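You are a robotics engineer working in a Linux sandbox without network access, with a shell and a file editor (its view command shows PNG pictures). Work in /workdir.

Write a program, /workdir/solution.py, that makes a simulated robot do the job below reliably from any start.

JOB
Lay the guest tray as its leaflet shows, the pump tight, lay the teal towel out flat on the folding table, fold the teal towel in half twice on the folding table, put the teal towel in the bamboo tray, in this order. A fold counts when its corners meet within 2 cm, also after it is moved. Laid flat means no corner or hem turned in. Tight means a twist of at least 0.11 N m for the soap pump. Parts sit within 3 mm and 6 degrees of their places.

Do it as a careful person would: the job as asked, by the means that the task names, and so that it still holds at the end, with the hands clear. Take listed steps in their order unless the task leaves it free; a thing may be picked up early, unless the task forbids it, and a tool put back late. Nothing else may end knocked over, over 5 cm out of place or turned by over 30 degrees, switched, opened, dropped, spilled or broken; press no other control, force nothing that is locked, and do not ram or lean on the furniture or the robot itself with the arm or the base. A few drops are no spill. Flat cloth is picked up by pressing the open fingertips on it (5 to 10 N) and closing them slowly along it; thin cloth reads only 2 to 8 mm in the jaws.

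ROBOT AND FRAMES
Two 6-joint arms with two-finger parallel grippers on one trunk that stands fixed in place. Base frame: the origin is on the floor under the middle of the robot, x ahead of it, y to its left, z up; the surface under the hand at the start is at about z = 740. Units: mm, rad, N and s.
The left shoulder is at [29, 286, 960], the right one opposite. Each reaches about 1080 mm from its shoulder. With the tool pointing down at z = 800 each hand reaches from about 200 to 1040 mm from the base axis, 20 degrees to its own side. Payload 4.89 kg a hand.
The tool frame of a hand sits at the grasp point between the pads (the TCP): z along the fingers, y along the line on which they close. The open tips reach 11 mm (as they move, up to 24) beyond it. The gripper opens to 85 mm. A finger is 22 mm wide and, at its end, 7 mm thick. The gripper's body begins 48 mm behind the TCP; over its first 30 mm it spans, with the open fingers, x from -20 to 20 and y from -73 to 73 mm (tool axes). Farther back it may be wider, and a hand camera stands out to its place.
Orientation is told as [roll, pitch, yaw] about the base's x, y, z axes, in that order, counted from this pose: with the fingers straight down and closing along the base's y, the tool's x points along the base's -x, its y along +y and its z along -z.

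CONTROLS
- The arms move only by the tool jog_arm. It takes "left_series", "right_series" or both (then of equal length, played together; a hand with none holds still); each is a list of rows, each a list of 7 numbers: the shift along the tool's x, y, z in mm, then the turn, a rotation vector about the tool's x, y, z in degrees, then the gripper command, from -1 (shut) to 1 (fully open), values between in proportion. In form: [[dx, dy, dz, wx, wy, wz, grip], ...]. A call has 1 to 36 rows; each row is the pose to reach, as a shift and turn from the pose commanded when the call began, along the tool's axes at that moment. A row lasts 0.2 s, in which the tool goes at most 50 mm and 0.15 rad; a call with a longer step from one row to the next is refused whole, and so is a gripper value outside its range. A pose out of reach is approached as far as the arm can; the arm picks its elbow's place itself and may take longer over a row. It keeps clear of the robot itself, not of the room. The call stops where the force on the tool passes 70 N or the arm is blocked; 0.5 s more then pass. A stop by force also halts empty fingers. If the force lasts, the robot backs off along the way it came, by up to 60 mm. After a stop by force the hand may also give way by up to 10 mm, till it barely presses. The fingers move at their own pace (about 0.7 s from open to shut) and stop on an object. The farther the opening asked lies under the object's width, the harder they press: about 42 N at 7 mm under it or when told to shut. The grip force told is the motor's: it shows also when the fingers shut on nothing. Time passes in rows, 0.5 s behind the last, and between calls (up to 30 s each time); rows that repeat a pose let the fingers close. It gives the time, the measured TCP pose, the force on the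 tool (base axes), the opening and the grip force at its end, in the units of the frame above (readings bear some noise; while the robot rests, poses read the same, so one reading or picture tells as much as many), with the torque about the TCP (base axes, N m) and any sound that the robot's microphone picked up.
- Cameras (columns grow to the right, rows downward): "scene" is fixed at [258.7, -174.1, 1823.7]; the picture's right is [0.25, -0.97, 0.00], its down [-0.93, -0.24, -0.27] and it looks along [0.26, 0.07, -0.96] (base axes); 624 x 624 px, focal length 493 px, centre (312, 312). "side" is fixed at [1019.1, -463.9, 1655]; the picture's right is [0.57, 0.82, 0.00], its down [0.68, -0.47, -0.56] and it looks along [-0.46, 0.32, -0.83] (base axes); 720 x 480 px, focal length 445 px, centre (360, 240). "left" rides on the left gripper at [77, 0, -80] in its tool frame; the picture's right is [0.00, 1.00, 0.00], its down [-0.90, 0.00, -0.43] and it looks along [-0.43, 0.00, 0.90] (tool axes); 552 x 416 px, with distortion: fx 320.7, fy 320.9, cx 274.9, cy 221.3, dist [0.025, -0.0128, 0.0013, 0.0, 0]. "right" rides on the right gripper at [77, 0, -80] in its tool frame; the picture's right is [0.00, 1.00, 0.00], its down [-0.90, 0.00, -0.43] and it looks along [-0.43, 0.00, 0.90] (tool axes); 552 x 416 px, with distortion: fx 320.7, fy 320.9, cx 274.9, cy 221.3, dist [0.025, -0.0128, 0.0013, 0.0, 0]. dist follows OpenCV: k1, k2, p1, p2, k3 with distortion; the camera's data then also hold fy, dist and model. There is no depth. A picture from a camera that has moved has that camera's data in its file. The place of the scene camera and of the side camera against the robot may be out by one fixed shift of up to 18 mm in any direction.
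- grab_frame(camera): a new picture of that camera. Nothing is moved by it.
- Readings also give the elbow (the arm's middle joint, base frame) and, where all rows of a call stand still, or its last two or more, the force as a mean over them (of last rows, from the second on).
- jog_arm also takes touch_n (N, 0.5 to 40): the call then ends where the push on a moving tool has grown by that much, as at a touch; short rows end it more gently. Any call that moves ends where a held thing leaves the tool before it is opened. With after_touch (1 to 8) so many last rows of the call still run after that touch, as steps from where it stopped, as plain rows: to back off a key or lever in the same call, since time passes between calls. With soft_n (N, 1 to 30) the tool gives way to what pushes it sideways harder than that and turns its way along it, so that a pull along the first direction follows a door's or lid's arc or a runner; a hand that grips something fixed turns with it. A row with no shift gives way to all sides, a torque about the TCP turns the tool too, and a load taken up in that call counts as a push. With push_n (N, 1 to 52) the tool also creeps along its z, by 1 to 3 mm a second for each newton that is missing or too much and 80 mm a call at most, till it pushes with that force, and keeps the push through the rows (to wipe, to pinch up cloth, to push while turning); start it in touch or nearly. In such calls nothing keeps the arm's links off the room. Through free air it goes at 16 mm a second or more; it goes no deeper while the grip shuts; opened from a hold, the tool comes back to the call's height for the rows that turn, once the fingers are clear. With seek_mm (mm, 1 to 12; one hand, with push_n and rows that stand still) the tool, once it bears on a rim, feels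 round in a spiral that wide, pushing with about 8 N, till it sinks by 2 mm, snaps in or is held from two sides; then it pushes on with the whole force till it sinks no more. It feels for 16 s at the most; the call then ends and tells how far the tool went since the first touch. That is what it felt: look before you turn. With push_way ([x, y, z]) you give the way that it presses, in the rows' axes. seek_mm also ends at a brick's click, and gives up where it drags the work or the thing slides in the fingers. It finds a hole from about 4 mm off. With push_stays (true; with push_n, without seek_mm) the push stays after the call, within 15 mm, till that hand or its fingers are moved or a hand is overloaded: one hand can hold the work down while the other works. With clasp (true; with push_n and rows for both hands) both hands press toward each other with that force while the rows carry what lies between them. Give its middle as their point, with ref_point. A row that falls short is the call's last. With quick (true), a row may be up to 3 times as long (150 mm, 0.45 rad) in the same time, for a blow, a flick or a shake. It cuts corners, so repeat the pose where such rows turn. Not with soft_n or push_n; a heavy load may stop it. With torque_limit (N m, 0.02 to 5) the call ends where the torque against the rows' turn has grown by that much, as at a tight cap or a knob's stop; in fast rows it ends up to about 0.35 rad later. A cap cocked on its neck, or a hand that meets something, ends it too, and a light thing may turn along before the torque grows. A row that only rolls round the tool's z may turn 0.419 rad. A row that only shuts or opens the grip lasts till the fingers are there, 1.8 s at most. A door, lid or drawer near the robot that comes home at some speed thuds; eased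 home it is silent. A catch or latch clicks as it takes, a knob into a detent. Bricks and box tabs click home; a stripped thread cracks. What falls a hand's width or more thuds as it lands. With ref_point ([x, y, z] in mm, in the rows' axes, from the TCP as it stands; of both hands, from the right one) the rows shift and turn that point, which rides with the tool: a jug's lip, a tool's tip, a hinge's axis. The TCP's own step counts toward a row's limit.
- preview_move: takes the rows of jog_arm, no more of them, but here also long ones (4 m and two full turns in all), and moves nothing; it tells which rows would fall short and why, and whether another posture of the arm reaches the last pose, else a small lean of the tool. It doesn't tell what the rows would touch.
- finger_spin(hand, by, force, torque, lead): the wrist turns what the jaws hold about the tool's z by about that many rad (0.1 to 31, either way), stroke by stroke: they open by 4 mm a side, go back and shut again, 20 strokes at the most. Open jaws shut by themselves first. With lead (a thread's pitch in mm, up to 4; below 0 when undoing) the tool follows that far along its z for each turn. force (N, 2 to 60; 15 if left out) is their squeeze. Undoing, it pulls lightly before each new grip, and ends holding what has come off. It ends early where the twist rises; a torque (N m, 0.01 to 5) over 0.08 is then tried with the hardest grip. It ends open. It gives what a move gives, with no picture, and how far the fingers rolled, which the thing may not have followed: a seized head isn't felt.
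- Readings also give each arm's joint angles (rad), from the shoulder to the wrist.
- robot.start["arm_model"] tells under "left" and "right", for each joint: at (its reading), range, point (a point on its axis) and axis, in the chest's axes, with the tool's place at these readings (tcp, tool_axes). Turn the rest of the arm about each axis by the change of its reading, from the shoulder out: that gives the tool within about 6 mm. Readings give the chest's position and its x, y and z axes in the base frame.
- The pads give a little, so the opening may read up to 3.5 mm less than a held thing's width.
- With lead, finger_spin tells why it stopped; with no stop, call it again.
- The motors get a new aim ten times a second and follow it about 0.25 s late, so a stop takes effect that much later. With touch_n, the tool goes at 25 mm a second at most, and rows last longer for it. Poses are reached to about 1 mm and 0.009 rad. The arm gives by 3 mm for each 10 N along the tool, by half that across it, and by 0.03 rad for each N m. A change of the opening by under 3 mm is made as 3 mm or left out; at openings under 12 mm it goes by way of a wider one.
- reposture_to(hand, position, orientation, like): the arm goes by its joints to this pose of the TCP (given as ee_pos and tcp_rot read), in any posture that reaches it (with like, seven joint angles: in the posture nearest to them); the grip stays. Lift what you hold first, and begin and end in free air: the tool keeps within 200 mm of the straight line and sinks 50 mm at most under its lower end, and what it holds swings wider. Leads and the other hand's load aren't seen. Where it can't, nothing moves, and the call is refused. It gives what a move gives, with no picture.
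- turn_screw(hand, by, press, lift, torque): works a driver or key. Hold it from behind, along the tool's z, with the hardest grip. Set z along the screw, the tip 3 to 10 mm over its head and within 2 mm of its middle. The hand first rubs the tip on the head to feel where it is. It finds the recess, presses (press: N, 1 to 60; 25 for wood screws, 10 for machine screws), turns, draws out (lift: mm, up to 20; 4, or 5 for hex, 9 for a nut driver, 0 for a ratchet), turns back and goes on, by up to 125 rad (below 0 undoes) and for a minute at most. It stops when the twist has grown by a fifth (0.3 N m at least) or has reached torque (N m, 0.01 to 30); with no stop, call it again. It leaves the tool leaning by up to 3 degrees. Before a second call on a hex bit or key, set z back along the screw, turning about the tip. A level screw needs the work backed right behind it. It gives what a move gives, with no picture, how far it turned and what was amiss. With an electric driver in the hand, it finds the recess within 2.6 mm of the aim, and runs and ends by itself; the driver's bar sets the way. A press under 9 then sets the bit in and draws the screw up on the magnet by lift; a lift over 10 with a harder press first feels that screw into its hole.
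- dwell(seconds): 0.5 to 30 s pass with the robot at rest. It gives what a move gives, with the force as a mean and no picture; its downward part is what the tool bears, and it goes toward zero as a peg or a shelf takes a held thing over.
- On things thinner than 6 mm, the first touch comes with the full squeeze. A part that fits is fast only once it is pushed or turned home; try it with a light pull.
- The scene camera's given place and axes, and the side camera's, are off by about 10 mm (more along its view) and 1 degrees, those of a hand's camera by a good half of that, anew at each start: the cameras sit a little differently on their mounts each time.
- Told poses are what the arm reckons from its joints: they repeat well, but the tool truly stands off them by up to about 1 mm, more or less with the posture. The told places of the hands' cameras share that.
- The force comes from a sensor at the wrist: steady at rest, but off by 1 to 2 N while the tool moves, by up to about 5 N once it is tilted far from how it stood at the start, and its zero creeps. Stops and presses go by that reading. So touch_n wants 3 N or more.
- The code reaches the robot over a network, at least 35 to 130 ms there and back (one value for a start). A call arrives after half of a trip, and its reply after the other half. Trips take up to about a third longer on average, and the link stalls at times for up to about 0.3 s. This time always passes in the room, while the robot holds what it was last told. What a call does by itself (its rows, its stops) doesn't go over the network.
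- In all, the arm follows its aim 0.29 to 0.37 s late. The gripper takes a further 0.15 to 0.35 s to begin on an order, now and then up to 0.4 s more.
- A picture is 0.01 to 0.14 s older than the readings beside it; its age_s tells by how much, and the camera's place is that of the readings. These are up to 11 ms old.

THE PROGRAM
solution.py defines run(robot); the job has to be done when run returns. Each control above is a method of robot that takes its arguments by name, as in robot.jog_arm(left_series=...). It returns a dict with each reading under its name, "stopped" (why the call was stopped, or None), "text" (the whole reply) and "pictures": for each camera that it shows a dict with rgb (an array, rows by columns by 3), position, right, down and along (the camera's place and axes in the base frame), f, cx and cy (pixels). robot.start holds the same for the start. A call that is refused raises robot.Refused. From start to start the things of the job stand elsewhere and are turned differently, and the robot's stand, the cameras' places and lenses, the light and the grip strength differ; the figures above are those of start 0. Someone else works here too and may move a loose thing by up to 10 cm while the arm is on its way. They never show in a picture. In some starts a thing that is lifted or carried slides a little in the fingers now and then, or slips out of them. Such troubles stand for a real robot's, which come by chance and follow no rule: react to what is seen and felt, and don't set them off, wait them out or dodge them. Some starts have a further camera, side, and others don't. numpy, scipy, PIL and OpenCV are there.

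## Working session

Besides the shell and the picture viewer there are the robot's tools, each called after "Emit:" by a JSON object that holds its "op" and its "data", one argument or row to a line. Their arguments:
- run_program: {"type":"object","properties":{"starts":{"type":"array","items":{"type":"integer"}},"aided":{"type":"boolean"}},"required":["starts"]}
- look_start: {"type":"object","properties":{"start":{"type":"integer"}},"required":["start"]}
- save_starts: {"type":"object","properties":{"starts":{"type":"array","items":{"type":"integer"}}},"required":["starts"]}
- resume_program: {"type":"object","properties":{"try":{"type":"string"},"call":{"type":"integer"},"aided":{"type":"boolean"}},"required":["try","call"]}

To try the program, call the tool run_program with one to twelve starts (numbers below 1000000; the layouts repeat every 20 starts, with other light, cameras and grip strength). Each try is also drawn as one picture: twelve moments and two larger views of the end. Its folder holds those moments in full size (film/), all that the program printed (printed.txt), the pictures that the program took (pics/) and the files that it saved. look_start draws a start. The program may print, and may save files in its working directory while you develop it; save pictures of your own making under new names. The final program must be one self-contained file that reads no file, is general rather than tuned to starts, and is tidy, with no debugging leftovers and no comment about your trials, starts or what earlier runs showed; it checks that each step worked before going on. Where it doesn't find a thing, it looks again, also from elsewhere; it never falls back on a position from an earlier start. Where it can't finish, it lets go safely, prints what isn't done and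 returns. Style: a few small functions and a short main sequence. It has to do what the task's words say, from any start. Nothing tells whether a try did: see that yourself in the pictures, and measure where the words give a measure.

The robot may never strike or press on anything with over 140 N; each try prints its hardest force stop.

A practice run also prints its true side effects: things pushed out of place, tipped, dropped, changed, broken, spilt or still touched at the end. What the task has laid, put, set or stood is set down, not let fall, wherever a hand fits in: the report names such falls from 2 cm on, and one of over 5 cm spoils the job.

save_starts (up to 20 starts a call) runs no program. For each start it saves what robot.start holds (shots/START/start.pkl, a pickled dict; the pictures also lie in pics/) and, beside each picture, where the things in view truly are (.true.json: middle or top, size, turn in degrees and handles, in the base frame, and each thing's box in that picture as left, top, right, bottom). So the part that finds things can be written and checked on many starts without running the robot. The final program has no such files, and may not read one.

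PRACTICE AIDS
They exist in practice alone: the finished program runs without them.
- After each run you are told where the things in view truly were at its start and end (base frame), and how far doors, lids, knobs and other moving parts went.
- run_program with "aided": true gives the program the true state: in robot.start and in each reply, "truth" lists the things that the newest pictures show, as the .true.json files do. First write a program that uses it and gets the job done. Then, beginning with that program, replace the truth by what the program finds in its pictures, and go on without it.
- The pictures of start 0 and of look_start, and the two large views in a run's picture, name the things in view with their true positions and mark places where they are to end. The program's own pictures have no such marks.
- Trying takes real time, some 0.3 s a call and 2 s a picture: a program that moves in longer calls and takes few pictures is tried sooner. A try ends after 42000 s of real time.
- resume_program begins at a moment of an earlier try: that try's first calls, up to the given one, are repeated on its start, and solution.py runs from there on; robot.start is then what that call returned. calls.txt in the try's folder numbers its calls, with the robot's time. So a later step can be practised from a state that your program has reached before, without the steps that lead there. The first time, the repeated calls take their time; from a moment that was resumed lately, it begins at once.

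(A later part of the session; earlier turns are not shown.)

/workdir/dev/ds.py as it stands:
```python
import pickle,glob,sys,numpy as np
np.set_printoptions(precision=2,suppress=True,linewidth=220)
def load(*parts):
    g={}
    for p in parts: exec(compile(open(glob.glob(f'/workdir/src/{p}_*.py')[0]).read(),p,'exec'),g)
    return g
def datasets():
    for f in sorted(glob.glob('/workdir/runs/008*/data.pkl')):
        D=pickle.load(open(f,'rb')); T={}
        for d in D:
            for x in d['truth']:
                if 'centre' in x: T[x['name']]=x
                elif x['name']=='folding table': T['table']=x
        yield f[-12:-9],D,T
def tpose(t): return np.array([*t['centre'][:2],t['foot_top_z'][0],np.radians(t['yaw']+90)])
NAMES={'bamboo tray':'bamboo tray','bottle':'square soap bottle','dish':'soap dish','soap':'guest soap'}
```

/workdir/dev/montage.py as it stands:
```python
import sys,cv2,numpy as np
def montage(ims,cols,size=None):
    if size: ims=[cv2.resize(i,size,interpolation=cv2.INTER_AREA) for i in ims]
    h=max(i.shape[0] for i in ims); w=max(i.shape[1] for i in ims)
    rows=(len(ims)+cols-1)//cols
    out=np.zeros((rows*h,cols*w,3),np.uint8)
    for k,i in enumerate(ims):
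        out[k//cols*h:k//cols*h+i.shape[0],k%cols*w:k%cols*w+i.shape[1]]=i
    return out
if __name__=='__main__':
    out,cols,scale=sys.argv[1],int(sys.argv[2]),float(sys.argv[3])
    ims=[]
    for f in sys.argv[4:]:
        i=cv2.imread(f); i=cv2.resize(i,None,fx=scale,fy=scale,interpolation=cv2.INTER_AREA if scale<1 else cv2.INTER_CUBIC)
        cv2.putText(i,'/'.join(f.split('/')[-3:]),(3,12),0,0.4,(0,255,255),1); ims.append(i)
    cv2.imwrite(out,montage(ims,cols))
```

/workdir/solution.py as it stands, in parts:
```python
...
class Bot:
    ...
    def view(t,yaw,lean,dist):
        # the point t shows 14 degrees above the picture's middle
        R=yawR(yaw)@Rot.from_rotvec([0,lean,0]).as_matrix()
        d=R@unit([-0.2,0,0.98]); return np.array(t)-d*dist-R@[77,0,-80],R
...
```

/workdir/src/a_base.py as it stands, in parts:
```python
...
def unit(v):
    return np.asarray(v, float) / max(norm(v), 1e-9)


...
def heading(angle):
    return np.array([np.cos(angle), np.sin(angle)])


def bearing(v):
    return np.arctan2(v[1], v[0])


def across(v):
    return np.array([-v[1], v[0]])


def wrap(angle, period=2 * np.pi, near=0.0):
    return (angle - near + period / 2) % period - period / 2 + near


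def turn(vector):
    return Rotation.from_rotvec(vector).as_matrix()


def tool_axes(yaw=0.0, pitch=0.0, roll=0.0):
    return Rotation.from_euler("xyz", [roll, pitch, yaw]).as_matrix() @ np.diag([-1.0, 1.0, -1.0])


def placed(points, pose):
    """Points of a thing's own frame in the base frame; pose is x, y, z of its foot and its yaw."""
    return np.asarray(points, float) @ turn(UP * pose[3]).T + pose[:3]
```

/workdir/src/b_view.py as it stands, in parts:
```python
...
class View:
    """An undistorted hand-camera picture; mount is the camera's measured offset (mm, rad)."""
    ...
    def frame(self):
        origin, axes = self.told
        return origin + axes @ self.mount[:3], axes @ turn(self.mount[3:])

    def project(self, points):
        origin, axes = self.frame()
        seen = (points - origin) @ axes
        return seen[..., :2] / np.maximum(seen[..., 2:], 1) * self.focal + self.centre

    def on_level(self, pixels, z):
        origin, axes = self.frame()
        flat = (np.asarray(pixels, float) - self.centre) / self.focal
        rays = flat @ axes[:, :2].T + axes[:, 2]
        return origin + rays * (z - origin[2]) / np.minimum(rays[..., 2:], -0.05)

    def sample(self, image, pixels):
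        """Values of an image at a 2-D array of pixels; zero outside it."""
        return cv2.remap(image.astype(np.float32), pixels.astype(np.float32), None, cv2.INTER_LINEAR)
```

```bash
cd /workdir; cat > src/c_fit.py <<'E'


# ---------------------------------------------------------------- rigid things

Shape = namedtuple("Shape", "name size radius colour")
TRAY = Shape("bamboo tray", (324, 226, 20), 0, lambda r, g, b: r + 0.3 * g - 1.3 * b)
BOTTLE = Shape("bottle", (44, 44, 73), 3, lambda r, g, b: np.minimum(g - r, 2 * (g - b)))
DISH = Shape("dish", (54, 80, 27), 1, lambda r, g, b: 0.6 * np.minimum(r, np.minimum(g, b)))
SOAP = Shape("soap", (38, 64, 22), 5, lambda r, g, b: 1.3 * r - 1.9 * g + 0.6 * b)
MOUTH_RADIUS, MOUTH_HEIGHT = 7.0, 88.0
Edges = namedtuple("Edges", "points normals targets weights share")


def corners_of(size, inset=0.0):
    half = np.array(size) / 2
    return np.array(list(product((-1, 1), repeat=3))) * (half - inset) + UP * half[2]


def trace(view, level, points, pose, normals, reach, swell=0.0, weight=1.0):
    """Finds the steepest fall of level along each outline point's normal."""
    world = placed(points, pose)
    start = view.project(world)
    steps = np.arange(-reach - 3, reach + 3.1, 0.5)
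    lines = start[:, None] + (swell * view.scale(world)[:, None] + steps)[..., None] * normals[:, None]
    fall = -ndimage.gaussian_filter1d(view.sample(level, lines), 2.0, axis=1, order=1)
    rows, best = np.arange(len(fall)), fall[:, 6:-6].argmax(1) + 6
    before, peak, after = (fall[rows, best + k] for k in (-1, 0, 1))
    offset = steps[best] + 0.25 * (after - before) / np.maximum(2 * peak - before - after, 1e-6)
    visible = view.sample(view.clear, lines).min(1) > 0.99
    good = visible & (peak > 1.2) & (peak >= np.maximum(before, after))
    return Edges(points, normals, (start * normals).sum(1) + offset, good * weight, visible)


def find_edges(view, shape, pose, reach):
    """The picture's edges near the shape's outline and, for the bottle, near its mouth."""
    own = corners_of(shape.size, shape.radius)
    pixels = view.project(placed(own, pose))
    hull = cv2.convexHull(pixels.astype(np.float32), returnPoints=False).ravel()
    points, normals = [], []
    for a, b in zip(hull, np.roll(hull, -1)):
        share = np.linspace(0.08, 0.92, int(np.clip(norm(pixels[b] - pixels[a]) / 3, 1, 30)))[:, None]
        points.append(own[a] + share * (own[b] - own[a]))
        normals.append(np.ones_like(share) * unit(-across(pixels[b] - pixels[a])))
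    outline = trace(view, view.level(shape.colour), np.concatenate(points), pose, np.concatenate(normals),
                    reach, shape.radius, 0.25 if shape is BOTTLE else 1.0)
    if shape is not BOTTLE:
        return outline
    ring = np.array([at(MOUTH_RADIUS * heading(a), MOUTH_HEIGHT) for a in np.arange(24) * np.pi / 12])
    pixels = view.project(placed(ring, pose))
    normals = np.array([unit(across(d)) for d in np.roll(pixels, 1, 0) - np.roll(pixels, -1, 0)])
    normals *= np.sign((normals * (pixels - pixels.mean(0))).sum())
    mouth = trace(view, -0.3 * view.rgb[..., 1], ring, pose, normals, min(reach, 5))
    return Edges(*map(np.concatenate, zip(outline, mouth)))


def edge_errors(view, edges, pose):
    return (view.project(placed(edges.points, pose)) * edges.normals).sum(1) - edges.targets


def fit_pose(view, shape, pose):
    """Refines x, y and yaw on one picture; also tells what share of the outline it confirms."""
    pose = np.array(pose, float)
    for reach in (8, 5, 3, 2):
        edges = find_edges(view, shape, pose, reach)
        step = least_squares(lambda d: np.r_[edge_errors(view, edges, pose + np.insert(d, 2, 0)) * edges.weights,
                                             d * [0.02, 0.02, 1]], np.zeros(3), loss="cauchy", f_scale=reach / 5,
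                             x_scale=[1, 1, 0.02], max_nfev=10).x
        pose += np.insert(step, 2, 0)
    agree = (edges.weights > 0) & (abs(edge_errors(view, edges, pose)) < 1.3)
    return pose, agree.sum() / max(edges.share.sum(), 0.75 * len(agree))


def blobs(view, shape, foot):
    """Rough poses of the patches that have the shape's colour and size."""
    level = cv2.GaussianBlur(view.level(shape.colour), (0, 0), 1.2)
    size, found = np.array(shape.size[:2]), []
    for cut in np.linspace(np.percentile(level, 30), level[view.clear].max(), 10)[-2:0:-1]:
        patches = cv2.morphologyEx(np.uint8((level > cut) & view.clear), cv2.MORPH_OPEN, np.ones((5, 5)))
        for contour in cv2.findContours(patches, cv2.RETR_EXTERNAL, cv2.CHAIN_APPROX_SIMPLE)[0]:
            flat = view.on_level(contour[:, 0], foot + shape.size[2] * 0.6)[:, :2]
            middle, sides, angle = cv2.minAreaRect(flat.astype(np.float32))
            for quarter in (0, 1):
                extra = np.roll(sides, quarter) - size
                pose = np.r_[middle, foot, wrap(np.radians(angle + 90 * quarter), np.pi)]
                new = all(norm((pose - other) * [1, 1, 0, 30]) > 6 for other in found)
                if new and np.all((extra > -0.22 * size) & (extra < 0.1 * size + 0.7 * shape.size[2])):
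                    found.append(pose)
    return found


def detect(view, shape, foot, guess=None):
    """The shape's pose in one picture, or None."""
    fits = [] if guess is None else [fit_pose(view, shape, guess)]
    if not fits or fits[0][1] < 0.7:
        fits += [fit_pose(view, shape, pose) for pose in blobs(view, shape, foot)]
    pose, share = max(fits, key=lambda fit: fit[1], default=(None, 0))
    return pose if share > 0.55 else None


def calibrate(views, things):
    """Fits the views' shared camera mount together with the poses of things, a list of (shape, pose)."""
    mount, scale = views[0].mount, np.array([1, 1, 1, 0.002, 0.002, 0.002])
    poses = np.array([pose for _, pose in things])

    def errors(x, edges):
        mount[:], poses[:, [0, 1, 3]] = x[:6] * scale, x[6:].reshape(-1, 3) * [1, 1, 0.01]
        return np.concatenate([edge_errors(v, e, poses[k]) * e.weights for v, k, e in edges] + [x[:6] * 0.15])

    for reach in (14, 9, 5, 3, 2):
        edges = [(v, k, find_edges(v, shape, poses[k], reach)) for v in views for k, (shape, _) in enumerate(things)]
        start = np.r_[mount / scale, (poses[:, [0, 1, 3]] / [1, 1, 0.01]).ravel()]
        errors(least_squares(errors, start, args=(edges,), loss="cauchy", f_scale=reach / 5, max_nfev=12).x, edges)
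    agree = np.concatenate([((e.weights > 0) & (abs(edge_errors(v, e, poses[k])) < 1))[e.share] for v, k, e in edges])
    return poses, agree.mean()
E
python3 - <<'E'
import re
s=open('/workdir/src/b_view.py').read()
s=s.replace('''    def on_level(self''','''    def scale(self, points):
        """Pixels per mm at these points."""
        origin, axes = self.frame()
        return self.focal[0] / np.maximum((points - origin) @ axes[:, 2], 1)

    def level(self, colour):
        return colour(*self.rgb.transpose(2, 0, 1))

    def on_level(self''')
open('/workdir/src/b_view.py','w').write(s)
E
cd dev; cat > t_det.py <<'E'
from ds import *
import time
globals().update(load('a','b','c'))
for n,D,T in datasets():
    for h,shapes in (('left',[BOTTLE,DISH,SOAP]),('right',[TRAY])):
        m=np.zeros(6); V=[View(d['pic'],m) for d in D if d['hand']==h and d['tag'] in('over','cal')]
        P0=np.array([tpose(T[NAMES[s.name]]) for s in shapes]); t=time.time()
        G=[detect(V[0],s,p[2]) for s,p in zip(shapes,P0)]; t1=time.time()-t
        if any(g is None for g in G): print(n,h,'missed',G); continue
        P,q=calibrate(V,list(zip(shapes,G)))
        e=lambda p,p0,s:np.r_[(p-p0)[:2],np.degrees(wrap(p[3]-p0[3],np.pi/2 if s is BOTTLE else np.pi))]
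        print(n,h[0],m[:3].round(1),np.degrees(m[3:]),'q %.2f'%q,np.concatenate([e(p,p0,s) for p,p0,s in zip(P,P0,shapes)]).round(1),'%.1fs %.1f'%(t1,time.time()-t),'single',[[ (lambda g:None if g is None else round(float(norm((g-p)[:2])),1))(detect(v,s,p[2])) for v in V] for s,p in zip(shapes,P)])
E
python3 t_det.py
```

```text
101 l [3.2 0.6 7.1] [-0.28  0.14 -0.38] q 0.85 [-0.5  0.8  1.1 -1.   0.2  0.2 -1.   1.1  0.2] 0.2s 0.5 single [[0.2, 0.5, 0.3, 0.4, 0.2], [0.4, 0.1, 0.1, 0.2, 0.2], [0.8, 0.3, 0.3, 1.3, 0.5]]
101 r [ 6.7  1.5 -6.1] [-0.09 -0.03 -0.45] q 1.00 [-1.5 -0.6 -0.3] 0.0s 0.1 single [[0.6, 0.3, 0.2, 0.2, 0.2]]
103 l [ 0.8  6.5 -9.5] [ 0.64 -0.48  0.11] q 0.79 [ 1.6  1.2  0.9  1.4  1.1 -0.   1.7  0.8  0.2] 0.4s 0.8 single [[1.3, 0.8, 0.2, 0.2, 0.2], [0.4, 0.2, 0.1, 0.1, 0.2], [1.2, 0.5, 0.4, 1.0, 1.4]]
103 r [ 0.1 -3.8  0.8] [ 0.49 -0.24 -0.4 ] q 0.94 [0.1 1.6 0.1] 0.1s 0.1 single [[0.0, 0.1, 0.0, 0.0, 0.1]]
104 l [-2.6 -1.7  0. ] [-0.83  0.4  -1.37] q 0.85 [-1.2  1.9  1.3 -1.3 -0.4  1.3 -1.  -1.7  1.4] 0.3s 0.6 single [[0.9, 0.3, 0.3, 0.3, 0.8], [0.2, 0.2, 0.2, 0.4, 0.4], [0.9, 0.2, 0.4, 0.4, 0.3]]
104 r [-4.7 -1.4  1.5] [-0.4  -0.62  0.16] q 1.00 [-0.1 -0.3  0.1] 0.0s 0.1 single [[0.3, 0.1, 0.0, 0.0, 0.2]]
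105 l [ -4.3  -0.6 -12.8] [-0.63  0.02  1.45] q 0.69 [  0.    0.1   0.1 190.1 338.4  88.8  -1.    1.9  -0.7] 0.2s 0.5 single [[0.7, 0.5, 0.2, 0.1, 0.1], [388.2, 388.3, 389.2, 387.3, 383.7], [0.3, 0.1, 0.1, 0.1, 0.1]]
105 r [ 2.9  4.1 -7.2] [ 0.   -0.25  0.02] q 1.00 [0.5 0.4 0. ] 0.0s 0.1 single [[0.3, 0.1, 0.0, 0.1, 0.1]]
106 l [-2.5  3.5  0.5] [ 0.06  0.28 -0.04] q 0.86 [ 0.9  0.8  1.8  0.7 -0.2  0.4  0.3  0.2  0.4] 0.2s 0.5 single [[0.6, 0.3, 0.2, 0.8, 0.2], [0.2, 0.2, 0.3, 0.0, 0.2], [0.5, 0.2, 0.1, 0.5, 0.4]]
106 right missed [None]
109 l [  5.6  -0.9 -10.3] [ 0.12 -0.39  0.03] q 0.73 [ -0.5   2.    2.7 182.4 251.2 -85.4  -1.3   2.2  -0.1] 0.2s 0.5 single [[0.5, 0.4, 0.3, 0.2, 0.4], [310.2, 310.1, 310.6, 309.8, 310.3], [1.0, 0.4, 0.2, 0.1, 0.4]]
109 r [0.4 0.2 5.1] [-0.69 -0.47  0.13] q 1.00 [-0.3  0.  -0.4] 0.0s 0.1 single [[0.1, 0.2, 0.2, 0.2, 0.3]]
110 l [ 2.4 -6.5 -6.6] [-0.86 -0.71  0.18] q 0.83 [-0.7  0.2  1.5 -0.8 -0.7  0.1 -0.6 -0.2  0.1] 0.3s 0.6 single [[0.3, 0.4, 0.0, 0.6, 0.4], [0.3, 0.3, 1.8, 0.3, 0.2], [1.2, 0.4, 0.2, 0.2, 0.6]]
110 r [-0.3 -2.6 -4.6] [ 0.21  0.14 -0.57] q 1.00 [-0.4  0.4  0.6] 0.0s 0.1 single [[0.4, 0.3, 0.0, 0.0, 0.4]]
112 l [ 3.5 -5.6  2. ] [-0.29  0.14  0.06] q 0.84 [ 0.   0.4  1.4  0.  -0.2  0.7 -0.1 -1.1  0.6] 0.2s 0.5 single [[0.4, 0.3, 0.1, 0.2, 2.8], [0.5, 0.1, 0.3, 0.4, 0.5], [0.6, 0.2, 0.2, 0.4, 0.2]]
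112 right missed [None]
113 l [ 3.7  0.4 -4.5] [-0.24 -0.07  0.19] q 0.81 [-0.2 -0.5  1.  -1.4 -0.2 -0.  -1.4 -0.4 -0. ] 0.3s 0.6 single [[0.6, 0.2, 0.1, 0.3, 0.1], [0.1, 0.1, 1.0, 0.4, 0.2], [0.7, 0.1, 0.2, 0.3, 1.1]]
113 r [ 1.9 -0.2 -1.5] [-0.23 -0.21 -0.5 ] q 1.00 [-0.4 -0.5 -0.4] 0.0s 0.1 single [[0.9, 0.0, 0.0, 0.0, 0.2]]
114 l [-2.4 -5.7 -1.5] [-0.76  0.02 -0.32] q 0.86 [-0.6  0.6  1.8 -0.6 -0.4  0.2 -0.7 -1.2  0.1] 0.2s 0.6 single [[0.3, 0.4, 0.2, 0.2, 0.1], [0.1, 0.4, 1.6, 1.3, 0.6], [0.9, 0.4, 0.2, 0.2, 0.1]]
114 r [-1.5 -0.7 -3. ] [-0.    0.75 -0.95] q 1.00 [ 0.6 -0.1  0.1] 0.0s 0.1 single [[0.3, 0.3, 0.1, 0.1, 0.1]]
116 l [-6.4 -0.1 -1.6] [-0.89 -0.06 -0.11] q 0.84 [ 0.3  0.6  0.3 -0.4  0.3  0.6 -0.9 -0.3  0.2] 0.2s 0.6 single [[0.5, 0.2, 0.1, 0.4, 0.5], [0.5, 0.3, 0.7, 0.2, 0.2], [1.1, 0.1, 0.3, 0.1, 0.4]]
116 right missed [None]
117 left missed [None, array([437.5 , 319.01, 744.  ,  -0.16]), array([361.47, 331.44, 744.  ,  -0.17])]
117 r [ 3.6 -1.3 -0.7] [-0.28  0.19  0.14] q 1.00 [1.1 0.2 0.6] 0.0s 0.1 single [[0.1, 0.2, 0.1, 0.1, 0.4]]
```

```bash
cd /workdir/dev; cat > t_det2.py <<'E'
from ds import *
from montage import montage
globals().update(load('a','b','c'))
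ims=[]
for n,D,T in datasets():
    for h,s,ns in (('left',BOTTLE,['117']),('right',TRAY,['106','112','116']),('left',DISH,['105','109'])):
        if n not in ns: continue
        v=[View(d['pic'],np.zeros(6)) for d in D if d['hand']==h][0]
        p=tpose(T[NAMES[s.name]]); print(n,s.name,p,fit_pose(v,s,p),[(b.round(),round(fit_pose(v,s,b)[1],2)) for b in blobs(v,s,p[2])])
        L=v.level(s.colour); ims+=[v.rgb[...,::-1].astype(np.uint8),cv2.cvtColor(cv2.normalize(L,None,0,255,32).astype(np.uint8),8)]
cv2.imwrite('../view/m.png',montage(ims,4,(414,312)))
E
python3 t_det2.py
```

```text
105 dish [432.   211.   744.     0.02] (array([429.8 , 211.43, 744.  ,   0.03]), np.float64(0.7021276595744681)) [(array([429., 210., 744.,  -0.]), np.float64(0.7)), (array([610., 539., 744.,  -2.]), np.float64(0.72)), (array([529., 539., 744.,  -2.]), np.float64(0.69))]
106 bamboo tray [ 458.  -281.   740.     0.4] (array([ 447.19, -281.1 ,  740.  ,    0.41]), np.float64(0.5)) [(array([ 460., -277.,  740.,    0.]), np.float64(0.5)), (array([ 449., -282.,  740.,    0.]), np.float64(0.5))]
109 dish [439.   372.   744.    -0.05] (array([443.55, 370.98, 744.  ,  -0.05]), np.float64(0.5319148936170213)) [(array([445., 373., 744.,  -0.]), np.float64(0.6)), (array([622., 608., 744.,  -2.]), np.float64(0.7)), (array([535., 625., 744.,  -0.]), np.float64(0.51)), (array([535., 539., 744.,   2.]), np.float64(0.67)), (array([535., 539., 744.,  -0.]), np.float64(0.48))]
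112 bamboo tray [ 610.   -301.    740.      0.42] (array([ 613.62, -302.36,  740.  ,    0.41]), np.float64(0.5)) [(array([ 611., -301.,  740.,    0.]), np.float64(0.5))]
116 bamboo tray [ 517.   -446.    740.      0.28] (array([ 518.59, -444.14,  740.  ,    0.29]), np.float64(0.5081967213114754)) [(array([ 529., -444.,  740.,    0.]), np.float64(0.51)), (array([ 522., -447.,  740.,    0.]), np.float64(0.51)), (array([ 912., -178.,  740.,    0.]), np.float64(0.29))]
117 bottle [528.   334.   744.    -0.17] (array([529.04, 340.09, 744.  ,   0.07]), np.float64(0.5185185185185185)) [(array([525., 346., 744.,   2.]), np.float64(0.47)), (array([525., 346., 744.,  -0.]), np.float64(0.47)), (array([ 352., -178.,  744.,    0.]), np.float64(0.22)), (array([ 352., -178.,  744.,   -2.]), np.float64(0.22)), (array([349., 368., 744.,   0.]), np.float64(0.13)), (array([349., 368., 744.,  -2.]), np.float64(0.13))]
```

View /workdir/view/m.png

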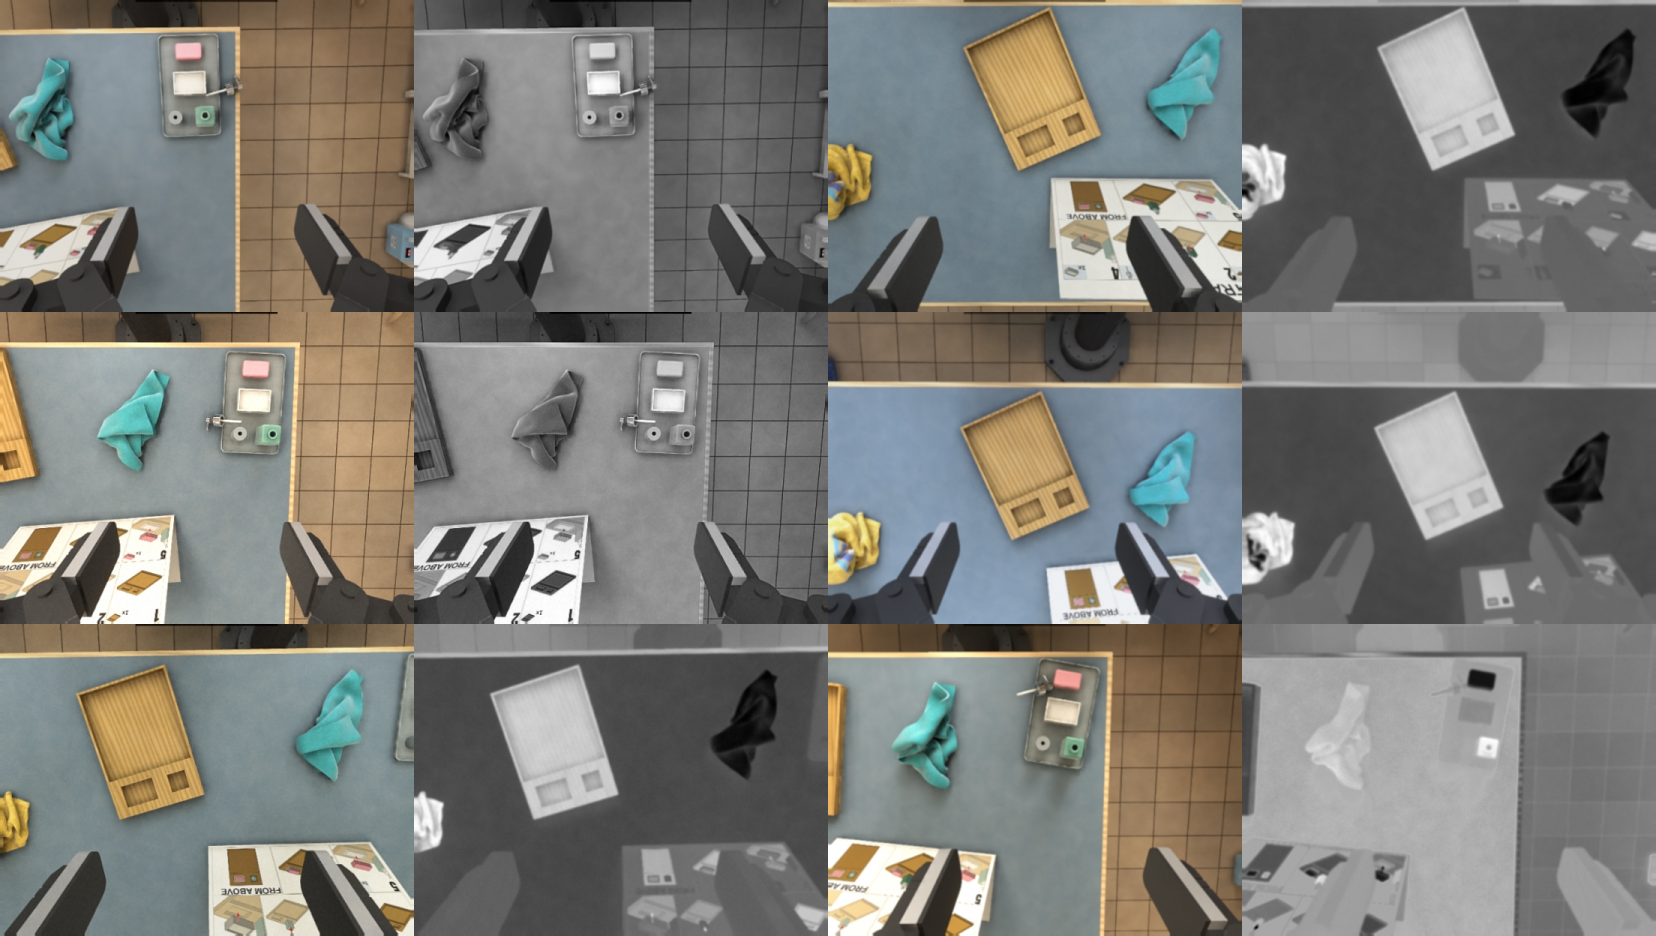

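```bash
cd /workdir; python3 - <<'E'
s=open('src/c_fit.py').read()
s=s.replace('''    fall = -ndimage.gaussian_filter1d(view.sample(level, lines), 2.0, axis=1, order=1)
''','''    values = view.sample(level, lines)
    fall = -ndimage.gaussian_filter1d(values, 2.0, axis=1, order=1)
''')
s=s.replace('''    good = visible & (peak > 1.2) & (peak >= np.maximum(before, after))
''','''    good = visible & (values[rows, best - 6] - values[rows, best + 6] > 10) & (peak >= np.maximum(before, after))
''')
a=s.index('def fit_pose'); b=s.index('def blobs')
s=s[:a]+'''def fit_pose(view, shape, pose):
    """Refines a pose on one picture; also tells what share of the outline the picture confirms."""
    pose = np.array(pose, float)
    stiffness = np.array([0.02, 0.02, 30 if view.mount.any() else 0.05, 1])
    for reach in (8, 5, 3, 2):
        edges = find_edges(view, shape, pose, reach)
        pose += least_squares(lambda d: np.r_[edge_errors(view, edges, pose + d) * edges.weights, d * stiffness],
                              np.zeros(4), loss="cauchy", f_scale=reach / 5, x_scale=[1, 1, 1, 0.02], max_nfev=10).x
    agree = (edges.weights > 0) & (abs(edge_errors(view, edges, pose)) < 1.3)
    return pose, agree.sum() / max(edges.share.sum(), 0.75 * len(agree))


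'''+s[b:]
s=s.replace('''    return pose if share > 0.55 else None''','''    return np.r_[pose[:2], foot, pose[3]] if share > 0.55 and abs(pose[2] - foot) < 35 else None''')
open('src/c_fit.py','w').write(s)
E
cd dev; python3 t_det.py | cut -c1-150
```

```text
101 left missed [None, array([584.26, 402.16, 744.  ,  -0.  ]), array([508.69, 402.24, 744.  ,  -0.02])]
101 r [ 6.7  1.5 -6.1] [-0.09 -0.03 -0.44] q 1.00 [-1.5 -0.6 -0.3] 0.0s 0.1 single [[0.6, 0.3, 0.2, 0.2, 0.2]]
103 left missed [None, array([498.68, 216.08, 744.  ,   0.04]), array([427.48, 214.52, 744.  ,   0.03])]
103 r [ 0.1 -3.8  0.8] [ 0.49 -0.24 -0.4 ] q 0.94 [0.1 1.6 0.1] 0.1s 0.1 single [[0.0, 0.1, 0.0, 0.0, 0.1]]
104 left missed [None, array([486.02, 293.53, 744.  ,  -0.07]), array([410.14, 299.24, 744.  ,  -0.07])]
104 r [-4.7 -1.4  1.5] [-0.4  -0.62  0.16] q 1.00 [-0.1 -0.3  0.1] 0.0s 0.1 single [[0.3, 0.1, 0.0, 0.0, 0.2]]
105 left missed [None, None, array([350.3 , 208.12, 744.  ,   0.03])]
105 r [ 2.9  4.1 -7.2] [ 0.   -0.26  0.02] q 1.00 [0.5 0.4 0. ] 0.0s 0.1 single [[0.3, 0.1, 0.0, 0.1, 0.1]]
106 left missed [None, array([381.42, 338.88, 744.  ,   0.  ]), array([305.25, 337.33, 744.  ,   0.02])]
106 r [ 1.  -2.5  6.7] [-0.67  0.    0.04] q 1.00 [-0.2  0.5  0.2] 0.0s 0.1 single [[0.2, 0.3, 0.1, 0.1, 0.1]]
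109 left missed [None, array([437.21, 374.8 , 744.  ,  -0.04]), array([367.18, 372.62, 744.  ,  -0.04])]
109 r [0.4 0.2 5.1] [-0.69 -0.47  0.12] q 1.00 [-0.3  0.  -0.4] 0.0s 0.1 single [[0.1, 0.2, 0.2, 0.2, 0.3]]
110 left missed [None, array([480.72, 390.15, 744.  ,  -0.01]), array([405.64, 388.55, 744.  ,  -0.02])]
110 r [-0.3 -2.6 -4.6] [ 0.21  0.14 -0.57] q 1.00 [-0.4  0.4  0.6] 0.0s 0.1 single [[0.4, 0.3, 0.0, 0.0, 0.4]]
112 left missed [None, array([535.97, 360.42, 744.  ,   0.06]), array([460.1 , 353.3 , 744.  ,   0.07])]
112 r [ -2.6  -1.7 -14.7] [-0.32  0.29 -0.25] q 1.00 [ 1.4 -0.8 -0.4] 0.0s 0.1 single [[0.3, 0.0, 0.1, 0.1, 0.1]]
113 left missed [None, array([596.53, 257.58, 744.  ,   0.02]), None]
113 r [ 1.9 -0.2 -1.5] [-0.23 -0.21 -0.5 ] q 1.00 [-0.4 -0.5 -0.4] 0.0s 0.1 single [[0.9, 0.0, 0.0, 0.0, 0.2]]
114 left missed [None, array([498.21, 341.9 , 744.  ,   0.02]), array([425.38, 337.08, 744.  ,   0.01])]
114 r [-1.5 -0.7 -3. ] [-0.    0.75 -0.95] q 1.00 [ 0.6 -0.1  0.1] 0.0s 0.1 single [[0.3, 0.3, 0.1, 0.1, 0.1]]
116 left missed [None, array([424.58, 267.85, 744.  ,  -0.05]), array([349.88, 270.78, 744.  ,  -0.04])]
116 r [ 5.  -3.1 14.1] [ 0.14 -0.84  0.13] q 1.00 [2.2 0.4 0.4] 0.0s 0.1 single [[0.0, 0.3, 0.1, 0.0, 0.3]]
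117 left missed [None, array([439.44, 318.02, 744.  ,  -0.17]), array([361.45, 331.45, 744.  ,  -0.17])]
117 r [ 3.6 -1.3 -0.7] [-0.28  0.19  0.14] q 1.00 [1.1 0.2 0.6] 0.0s 0.1 single [[0.1, 0.2, 0.1, 0.1, 0.4]]
```

```bash
cd /workdir; python3 - <<'E'
s=open('src/c_fit.py').read()
a=s.index('def fit_pose'); b=s.index('def blobs')
s=s[:a]+'''def fit_pose(view, shape, pose):
    """Refines x, y and yaw on one picture; also tells what share of the outline the picture confirms."""
    pose, free = np.array(pose, float), np.array([[1, 0, 0, 0], [0, 1, 0, 0], [0, 0, 0, 0.02]])
    slack = 0 if view.mount.any() else 0.03 * shape.size[0] * view.scale(pose[:3]) + 0.5
    for reach in (8, 5, 3, 2):
        edges = find_edges(view, shape, pose, reach + slack)
        pose += least_squares(lambda d: np.r_[edge_errors(view, edges, pose + d @ free) * edges.weights, d * 0.02],
                              np.zeros(3), loss="cauchy", f_scale=(reach + slack) / 5, max_nfev=10).x @ free
    agree = (edges.weights > 0) & (abs(edge_errors(view, edges, pose)) < 1.4 + slack)
    return pose, agree.sum() / max(edges.share.sum(), 0.75 * len(agree))


'''+s[b:]
s=s.replace('''    return np.r_[pose[:2], foot, pose[3]] if share > 0.55 and abs(pose[2] - foot) < 35 else None''','''    return pose if share > 0.55 else None''')
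open('src/c_fit.py','w').write(s)
E
cd dev; python3 t_det.py | grep -v ' r ' | cut -c1-220; cat > t_det3.py <<'E'
from ds import *
globals().update(load('a','b','c'))
for n,D,T in datasets():
    m=np.zeros(6); V=[View(d['pic'],m) for d in D if d['hand']=='left' and d['tag']!='far']
    o=[]
    for s in (BOTTLE,DISH,SOAP):
        p=tpose(T[NAMES[s.name]]); F=[fit_pose(V[0],s,b) for b in blobs(V[0],s,744)]
        o.append('%.2f/%.2f'%(max([f for q,f in F if norm(q[:2]-p[:2])<25],default=0),max([f for q,f in F if norm(q[:2]-p[:2])>25],default=0)))
    print(n,o)
E
python3 t_det3.py
```

```text
101 l [3.2 0.7 7.1] [-0.27  0.14 -0.38] q 0.85 [-0.5  0.8  1.  -1.   0.2  0.2 -1.   1.1  0.1] 0.2s 0.5 single [[0.1, 0.5, 0.3, 0.4, 0.2], [0.4, 0.1, 0.1, 0.2, 0.2], [0.8, 0.3, 0.3, 0.6, 0.5]]
103 l [ 0.8  6.5 -9.5] [ 0.64 -0.48  0.11] q 0.79 [ 1.6  1.2  0.8  1.4  1.1 -0.   1.7  0.8  0.2] 0.4s 0.8 single [[1.2, 0.8, 0.2, 0.2, 0.2], [0.4, 0.2, 0.1, 0.1, 0.2], [1.2, 0.5, 0.4, 1.0, 1.4]]
104 l [-2.6 -1.7  0.1] [-0.83  0.4  -1.37] q 0.85 [-1.3  1.9  1.3 -1.3 -0.4  1.3 -1.  -1.7  1.4] 0.3s 0.6 single [[0.9, 0.3, 0.3, 0.3, 0.8], [0.2, 0.2, 0.2, 0.4, 0.4], [0.9, 0.2, 0.4, 0.4, 0.3]]
105 l [ -3.8  -1.4 -14.1] [-0.78 -0.13  1.75] q 0.82 [ 0.4 -0.3 -0.5 -1.1  0.5 -0.9 -1.2  2.4 -1. ] 0.2s 0.5 single [[0.6, 0.6, 0.1, 0.2, 0.2], [0.2, 0.2, 0.2, 0.8, 9.0], [0.6, 0.1, 0.1, 0.2, 0.5]]
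106 l [-2.5  3.5  0.4] [ 0.06  0.28 -0.04] q 0.85 [ 0.9  0.8  1.8  0.7 -0.2  0.4  0.3  0.2  0.4] 0.2s 0.5 single [[0.6, 0.3, 0.2, 0.3, 0.1], [0.2, 0.2, 0.3, 0.0, 0.2], [0.5, 0.2, 0.1, 0.5, 0.4]]
109 l [  5.6  -0.8 -11.4] [ 0.13 -0.4   0.07] q 0.86 [-0.2  2.   2.3 -1.5  1.2  0.  -1.7  2.3 -0.1] 0.2s 0.5 single [[0.6, 0.5, 0.3, 0.3, 0.4], [0.3, 0.3, 0.3, 0.3, 0.1], [0.8, 0.4, 0.1, 0.2, 0.6]]
110 l [ 2.4 -6.5 -6.6] [-0.86 -0.71  0.17] q 0.83 [-0.7  0.2  1.7 -0.8 -0.7  0.1 -0.6 -0.2  0.1] 0.3s 0.6 single [[0.3, 0.4, 0.0, 0.6, 0.4], [0.3, 0.3, 1.8, 0.3, 0.2], [1.2, 0.4, 0.2, 0.2, 0.6]]
112 l [ 3.5 -5.6  2. ] [-0.3   0.15  0.05] q 0.83 [ 0.   0.5  1.5  0.  -0.2  0.7 -0.1 -1.1  0.6] 0.2s 0.5 single [[0.7, 0.3, 0.1, 0.2, 3.8], [0.5, 0.1, 0.3, 0.4, 0.4], [0.6, 0.2, 0.2, 0.4, 0.2]]
113 l [ 3.7  0.4 -4.5] [-0.24 -0.07  0.2 ] q 0.81 [-0.2 -0.5  1.  -1.4 -0.2 -0.  -1.4 -0.4 -0. ] 0.2s 0.5 single [[0.3, 0.2, 0.1, 0.2, 0.1], [0.1, 0.1, 1.0, 0.4, 0.2], [0.7, 0.1, 0.2, 0.3, 1.1]]
114 l [-2.4 -5.7 -1.5] [-0.76  0.03 -0.32] q 0.86 [-0.6  0.6  1.8 -0.6 -0.4  0.2 -0.7 -1.2  0.2] 0.2s 0.6 single [[0.3, 0.4, 0.2, 0.2, 0.1], [0.1, 0.4, 1.6, 1.3, 0.6], [0.9, 0.4, 0.2, 0.2, 0.1]]
116 l [-6.4 -0.1 -1.6] [-0.89 -0.06 -0.12] q 0.84 [ 0.3  0.6  0.3 -0.4  0.3  0.6 -0.9 -0.3  0.2] 0.2s 0.6 single [[0.5, 0.2, 0.1, 0.4, 0.5], [0.4, 0.3, 0.7, 0.2, 0.2], [1.1, 0.1, 0.3, 0.1, 0.4]]
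117 l [-8.9 -5.4  3.3] [-0.38  0.5  -0.24] q 0.85 [-0.2  1.5  1.4 -0.6  1.   1.  -0.9  0.3  1. ] 0.2s 0.5 single [[1.1, 0.2, 0.1, 0.3, 0.3], [0.2, 0.2, 0.2, 0.3, 0.1], [0.6, 0.1, 0.3, 0.1, 0.6]]
101 ['0.86/0.36', '1.00/0.00', '1.00/0.33']
103 ['0.98/0.27', '1.00/0.33', '1.00/0.00']
104 ['0.92/0.47', '1.00/0.76', '1.00/0.31']
105 ['0.89/0.18', '0.98/0.00', '1.00/0.67']
106 ['0.89/0.00', '0.73/0.49', '1.00/0.62']
109 ['1.00/0.25', '0.96/0.04', '1.00/0.52']
110 ['1.00/0.42', '1.00/0.00', '1.00/0.31']
112 ['0.84/0.22', '1.00/0.06', '1.00/0.07']
113 ['0.98/0.33', '1.00/0.04', '1.00/0.04']
114 ['1.00/0.33', '0.98/0.06', '1.00/0.00']
116 ['0.96/0.22', '0.98/0.55', '1.00/0.26']
117 ['0.70/0.24', '1.00/0.26', '1.00/0.00']
```

```bash
cd /workdir; cat > src/d_rig.py <<'E'


# ---------------------------------------------------------------- the arms

CAMERA = np.array([77.0, 0.0, -80.0])
SHOULDER = {"left": np.array([60.0, 420.0]), "right": np.array([60.0, -420.0])}


def tip_reach(opening):
    """How far the fingertips stand beyond the TCP at this opening."""
    return 24 - 13 * (opening / 85) ** 2.2


def split_axes(axes, near):
    """Tool axes as a lean (rotation vector about x and y) and a yaw close to near."""
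    normal = np.cross(-UP, axes[:, 2])
    lean = unit(normal) * np.arctan2(norm(normal), -axes[2, 2])
    return np.r_[lean[:2], wrap(bearing(-turn(-lean) @ axes[:, 0]), near=near)]


def view_pose(target, distance, yaw=0.0, lean=0.0):
    """The tool pose from which the camera sees target above the fingers."""
    axes = tool_axes(yaw, lean)
    return target - axes @ (distance * unit([-0.2, 0, 0.98]) + CAMERA), axes


class Rig:
    """The robot, its latest readings and what has been learnt about its cameras."""

    def __init__(self, robot):
        self.robot, self.state = robot, robot.start
        self.opening = {hand: 85.0 for hand in HANDS}
        self.mount = {hand: np.zeros(6) for hand in HANDS}

    def call(self, control, **arguments):
        self.state = getattr(self.robot, control)(**arguments)
        return self.state["stopped"]

    def position(self, hand):
        return np.array(self.state[hand + "_ee_pos"], float)

    def axes(self, hand):
        return tool_axes(*self.state[hand + "_tcp_rot"][::-1])

    def width(self, hand):
        return self.state[hand + "_gripper_width"]

    def force(self, hand):
        return np.array(self.state[hand + "_wrist_force"], float)

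    def look(self, hand):
        picture = self.robot.grab_frame(camera=hand)["pictures"][hand]
        return View(picture, self.mount[hand], loaded=self.width(hand) < 80)

    def plan(self, stages, pace):
        """Poses in small steps through stages, each a dict of hand: (position, axes); None keeps a value."""
        hands = list(stages[0])
        swing = {hand: self.state[hand + "_joint angles"][0] for hand in hands}
        now = np.array([np.r_[self.position(hand), split_axes(self.axes(hand), swing[hand])] for hand in hands])
        steps = []
        for stage in stages:
            goal = now.copy()
            for row, hand in zip(goal, hands):
                position, axes = stage[hand]
                row[:3] = row[:3] if position is None else position
                row[3:] = row[3:] if axes is None else split_axes(axes, swing[hand])
            way = goal - now
            count = max(norm(way[:, :3], axis=1).max() / pace, norm(way[:, 3:], axis=1).max() / 0.11, 1)
            steps += list(np.linspace(now, goal, int(np.ceil(count)) + 1)[1:])
            now = goal
        return {hand: [(s[k, :3], turn(at(s[k, 3:], 0)) @ tool_axes(s[k, 5])) for s in steps]
                for k, hand in enumerate(hands)}

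    def rows(self, hand, poses):
        position, axes = self.position(hand), self.axes(hand)
        return [[*(p - position) @ axes, *Rotation.from_matrix(axes.T @ a).as_rotvec(degrees=True),
                 self.opening[hand] / 42.5 - 1] for p, a in poses]

    def follow(self, *stages, pace=45, **options):
        """Moves through the stages; returns why the move was stopped, or None."""
        plan = self.plan(stages, pace)
        for first in range(0, len(next(iter(plan.values()))), 36):
            series = {hand + "_series": self.rows(hand, poses[first:first + 36]) for hand, poses in plan.items()}
            if self.call("jog_arm", **series, **options):
                break
        return self.state["stopped"]

    def move(self, hand, position=None, axes=None, **options):
        return self.follow({hand: (position, axes)}, **options)

    def shift(self, hand, way, **options):
        return self.move(hand, self.position(hand) + way, **options)

    def settle(self, hand, position, axes):
        """Moves to a pose and takes out the error that is left."""
        for _ in range(3):
            stopped = self.move(hand, position, axes)
            error = Rotation.from_matrix(self.axes(hand).T @ axes).magnitude()
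            if stopped or (norm(self.position(hand) - position) < 0.35 and error < 0.004):
                break
        return stopped

    def grip(self, hand, opening, **options):
        self.opening[hand] = opening
        self.call("jog_arm", **{hand + "_series": [[0, 0, 0, 0, 0, 0, opening / 42.5 - 1]]}, **options)
        return self.width(hand)
E
cat > dev/dbg.py <<'E'


# ---- development aids
import pickle
def log(*a):
    with open('log.txt','a') as f: print(*[np.round(x,2).tolist() if isinstance(x,(np.ndarray,float,np.floating)) else x for x in a],file=f)
def st(rig,h,tag=''):
    l=rig.state; log(tag,h,'t',l['time_s'],l[h+'_ee_pos'],l[h+'_tcp_rot'],'F',l[h+'_wrist_force'],'T',l[h+'_ft_torque'],'w',l[h+'_gripper_width'],l[h+'_grasp_force'],(l['stopped'] or '')[:90],{k:v for k,v in l.items() if 'sound' in k or 'heard' in k} or '')
TRUTH={}
def truth(rig,cam='scene'):
    r=rig.robot.grab_frame(camera=cam); t=r.get('truth') or []
    for x in (t['things'] if isinstance(t,dict) else t):
        if 'centre' in x: TRUTH[x['name']]=x
    return TRUTH
def tpose(t): return np.array([*t['centre'][:2],t['foot_top_z'][0],np.radians(t['yaw']+90)])
def tshow(rig,*names,cam='scene'):
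    truth(rig,cam)
    for n in names: log('  truth',n,{k:v for k,v in TRUTH.get(n,{}).items() if k not in('name','size','box')})
E
cat > dev/build.sh <<'E'
#!/bin/bash
cd /workdir
if [ -n "$1" ]; then cat $(ls src/*.py | grep -v z_main) dev/dbg.py "$@" > solution.py; else cat src/*.py > solution.py; fi
python3 -c "import ast;ast.parse(open('/workdir/solution.py').read())"
E
chmod +x dev/build.sh
cat > dev/e1.py <<'E'
def run(robot):
    rig=Rig(robot); h='right'
    rig.follow({'left':([450,600,1150],tool_axes()),'right':([610,-280,1270],tool_axes(0,0.33))})
    V=[rig.look(h)]; tray=detect(V[0],TRAY,740); log('tray',tray)
    for yaw,lean,d,off in ((1.2,0,430,0),(-1.2,0,430,0),(0,-0.2,400,0),(0,0.2,260,90)):
        rig.move(h,*view_pose(placed([off,0,10],tray),d,tray[3]+yaw,lean)); V.append(rig.look(h))
    (tray,),q=calibrate(V,[(TRAY,tray)]); log('cal',tray,q,rig.mount[h]); tshow(rig,'bamboo tray','square soap bottle','soap pump')
    def fetch(shape,name,up,quarter=0):
        p=tpose(TRUTH[name]); rig.move(h,at(rig.position(h),1050))
        rig.move(h,*view_pose(at(p,p[2]+shape.size[2]),230,p[3],0.1)); g=detect(rig.look(h),shape,744,p); log(name,p,g)
        R=tool_axes(g[3]+quarter*np.pi/2); w=shape.size[1-quarter]
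        rig.opening[h]=min(85,w+22); rig.move(h,at(g,900),R); rig.settle(h,at(g,744+up),R); st(rig,h,'around')
        rig.grip(h,0); st(rig,h,'shut'); rig.shift(h,UP*110); st(rig,h,'up')
    def insert(xy,up,yaw,floor=745,top=760):
        R=tool_axes(yaw); rig.move(h,at(xy,rig.position(h)[2]),R); rig.settle(h,at(xy,top+up+4),R); st(rig,h,'over')
        rig.move(h,at(xy,floor+up-4),R,touch_n=5); st(rig,h,'down')
        if rig.position(h)[2]>floor+up+3:
            g=rig.opening[h]/42.5-1
            rig.call('jog_arm',**{h+'_series':[[0]*6+[g]]*3},push_n=10,seek_mm=4); st(rig,h,'seek'); log(rig.state['text'][:600])
            rig.shift(h,-UP*16,touch_n=5); st(rig,h,'down')
        rig.grip(h,min(85,rig.width(h)+16)); st(rig,h,'open'); rig.shift(h,UP*100); rig.opening[h]=85
    fetch(BOTTLE,'square soap bottle',72)
    sq=placed([110.9,60,0],tray); insert(sq,72,tray[3]); tshow(rig,'square soap bottle','bamboo tray',cam=h)
    p=tpose(TRUTH['soap pump']); R=tool_axes(p[3]); rig.move(h,at(rig.position(h),1000))
    rig.opening[h]=52; rig.move(h,at(p,1000),R); rig.move(h,at(p,880),R); rig.look(h); rig.settle(h,at(p,830),R); st(rig,h,'around'); rig.grip(h,0); st(rig,h,'shut')
    rig.shift(h,UP*110); st(rig,h,'up'); rig.look(h)
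    R=tool_axes(tray[3]); rig.move(h,at(sq,940),R); rig.settle(h,at(sq,915),R); rig.look(h); rig.move(h,at(sq,830),R,touch_n=4); st(rig,h,'in'); rig.look(h); tshow(rig,'soap pump')
    for k in range(4):
        rows=[[0,0,0,0,0,15*i,-1] for i in range(1,10)]
        rig.call('jog_arm',right_series=rows,torque_limit=0.3,push_n=5); st(rig,h,'turned'); log(rig.state['text'][:300] if rig.state['stopped'] else '')
        s=rig.state['stopped']; z=rig.position(h)[2]
        rig.grip(h,85); rig.shift(h,UP*50); tshow(rig,'soap pump','square soap bottle',cam=h)
        if s: break
        y=split_axes(rig.axes(h),0)[2]+np.pi
        rig.move(h,at(sq,z+50),tool_axes(y)); rig.opening[h]=52; rig.settle(h,at(sq,z),tool_axes(y)); rig.grip(h,0); st(rig,h,'regrip')
    rig.move(h,at(sq,1000),tool_axes(tray[3]))
    fetch(DISH,'soap dish',34,1); ob=placed([110.9,-42,0],tray); rig.shift(h,UP*60); insert(ob,34,tray[3]+np.pi/2)
    fetch(SOAP,'guest soap',26,1); rig.shift(h,UP*60); insert(ob,26,tray[3]+np.pi/2,760,772)
    rig.move(h,*view_pose(at(ob,770),260,tray[3],0.1)); tshow(rig,'soap dish','guest soap','soap pump','square soap bottle','bamboo tray',cam=h)
E
dev/build.sh dev/e1.py
```

```text
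(no output)
```

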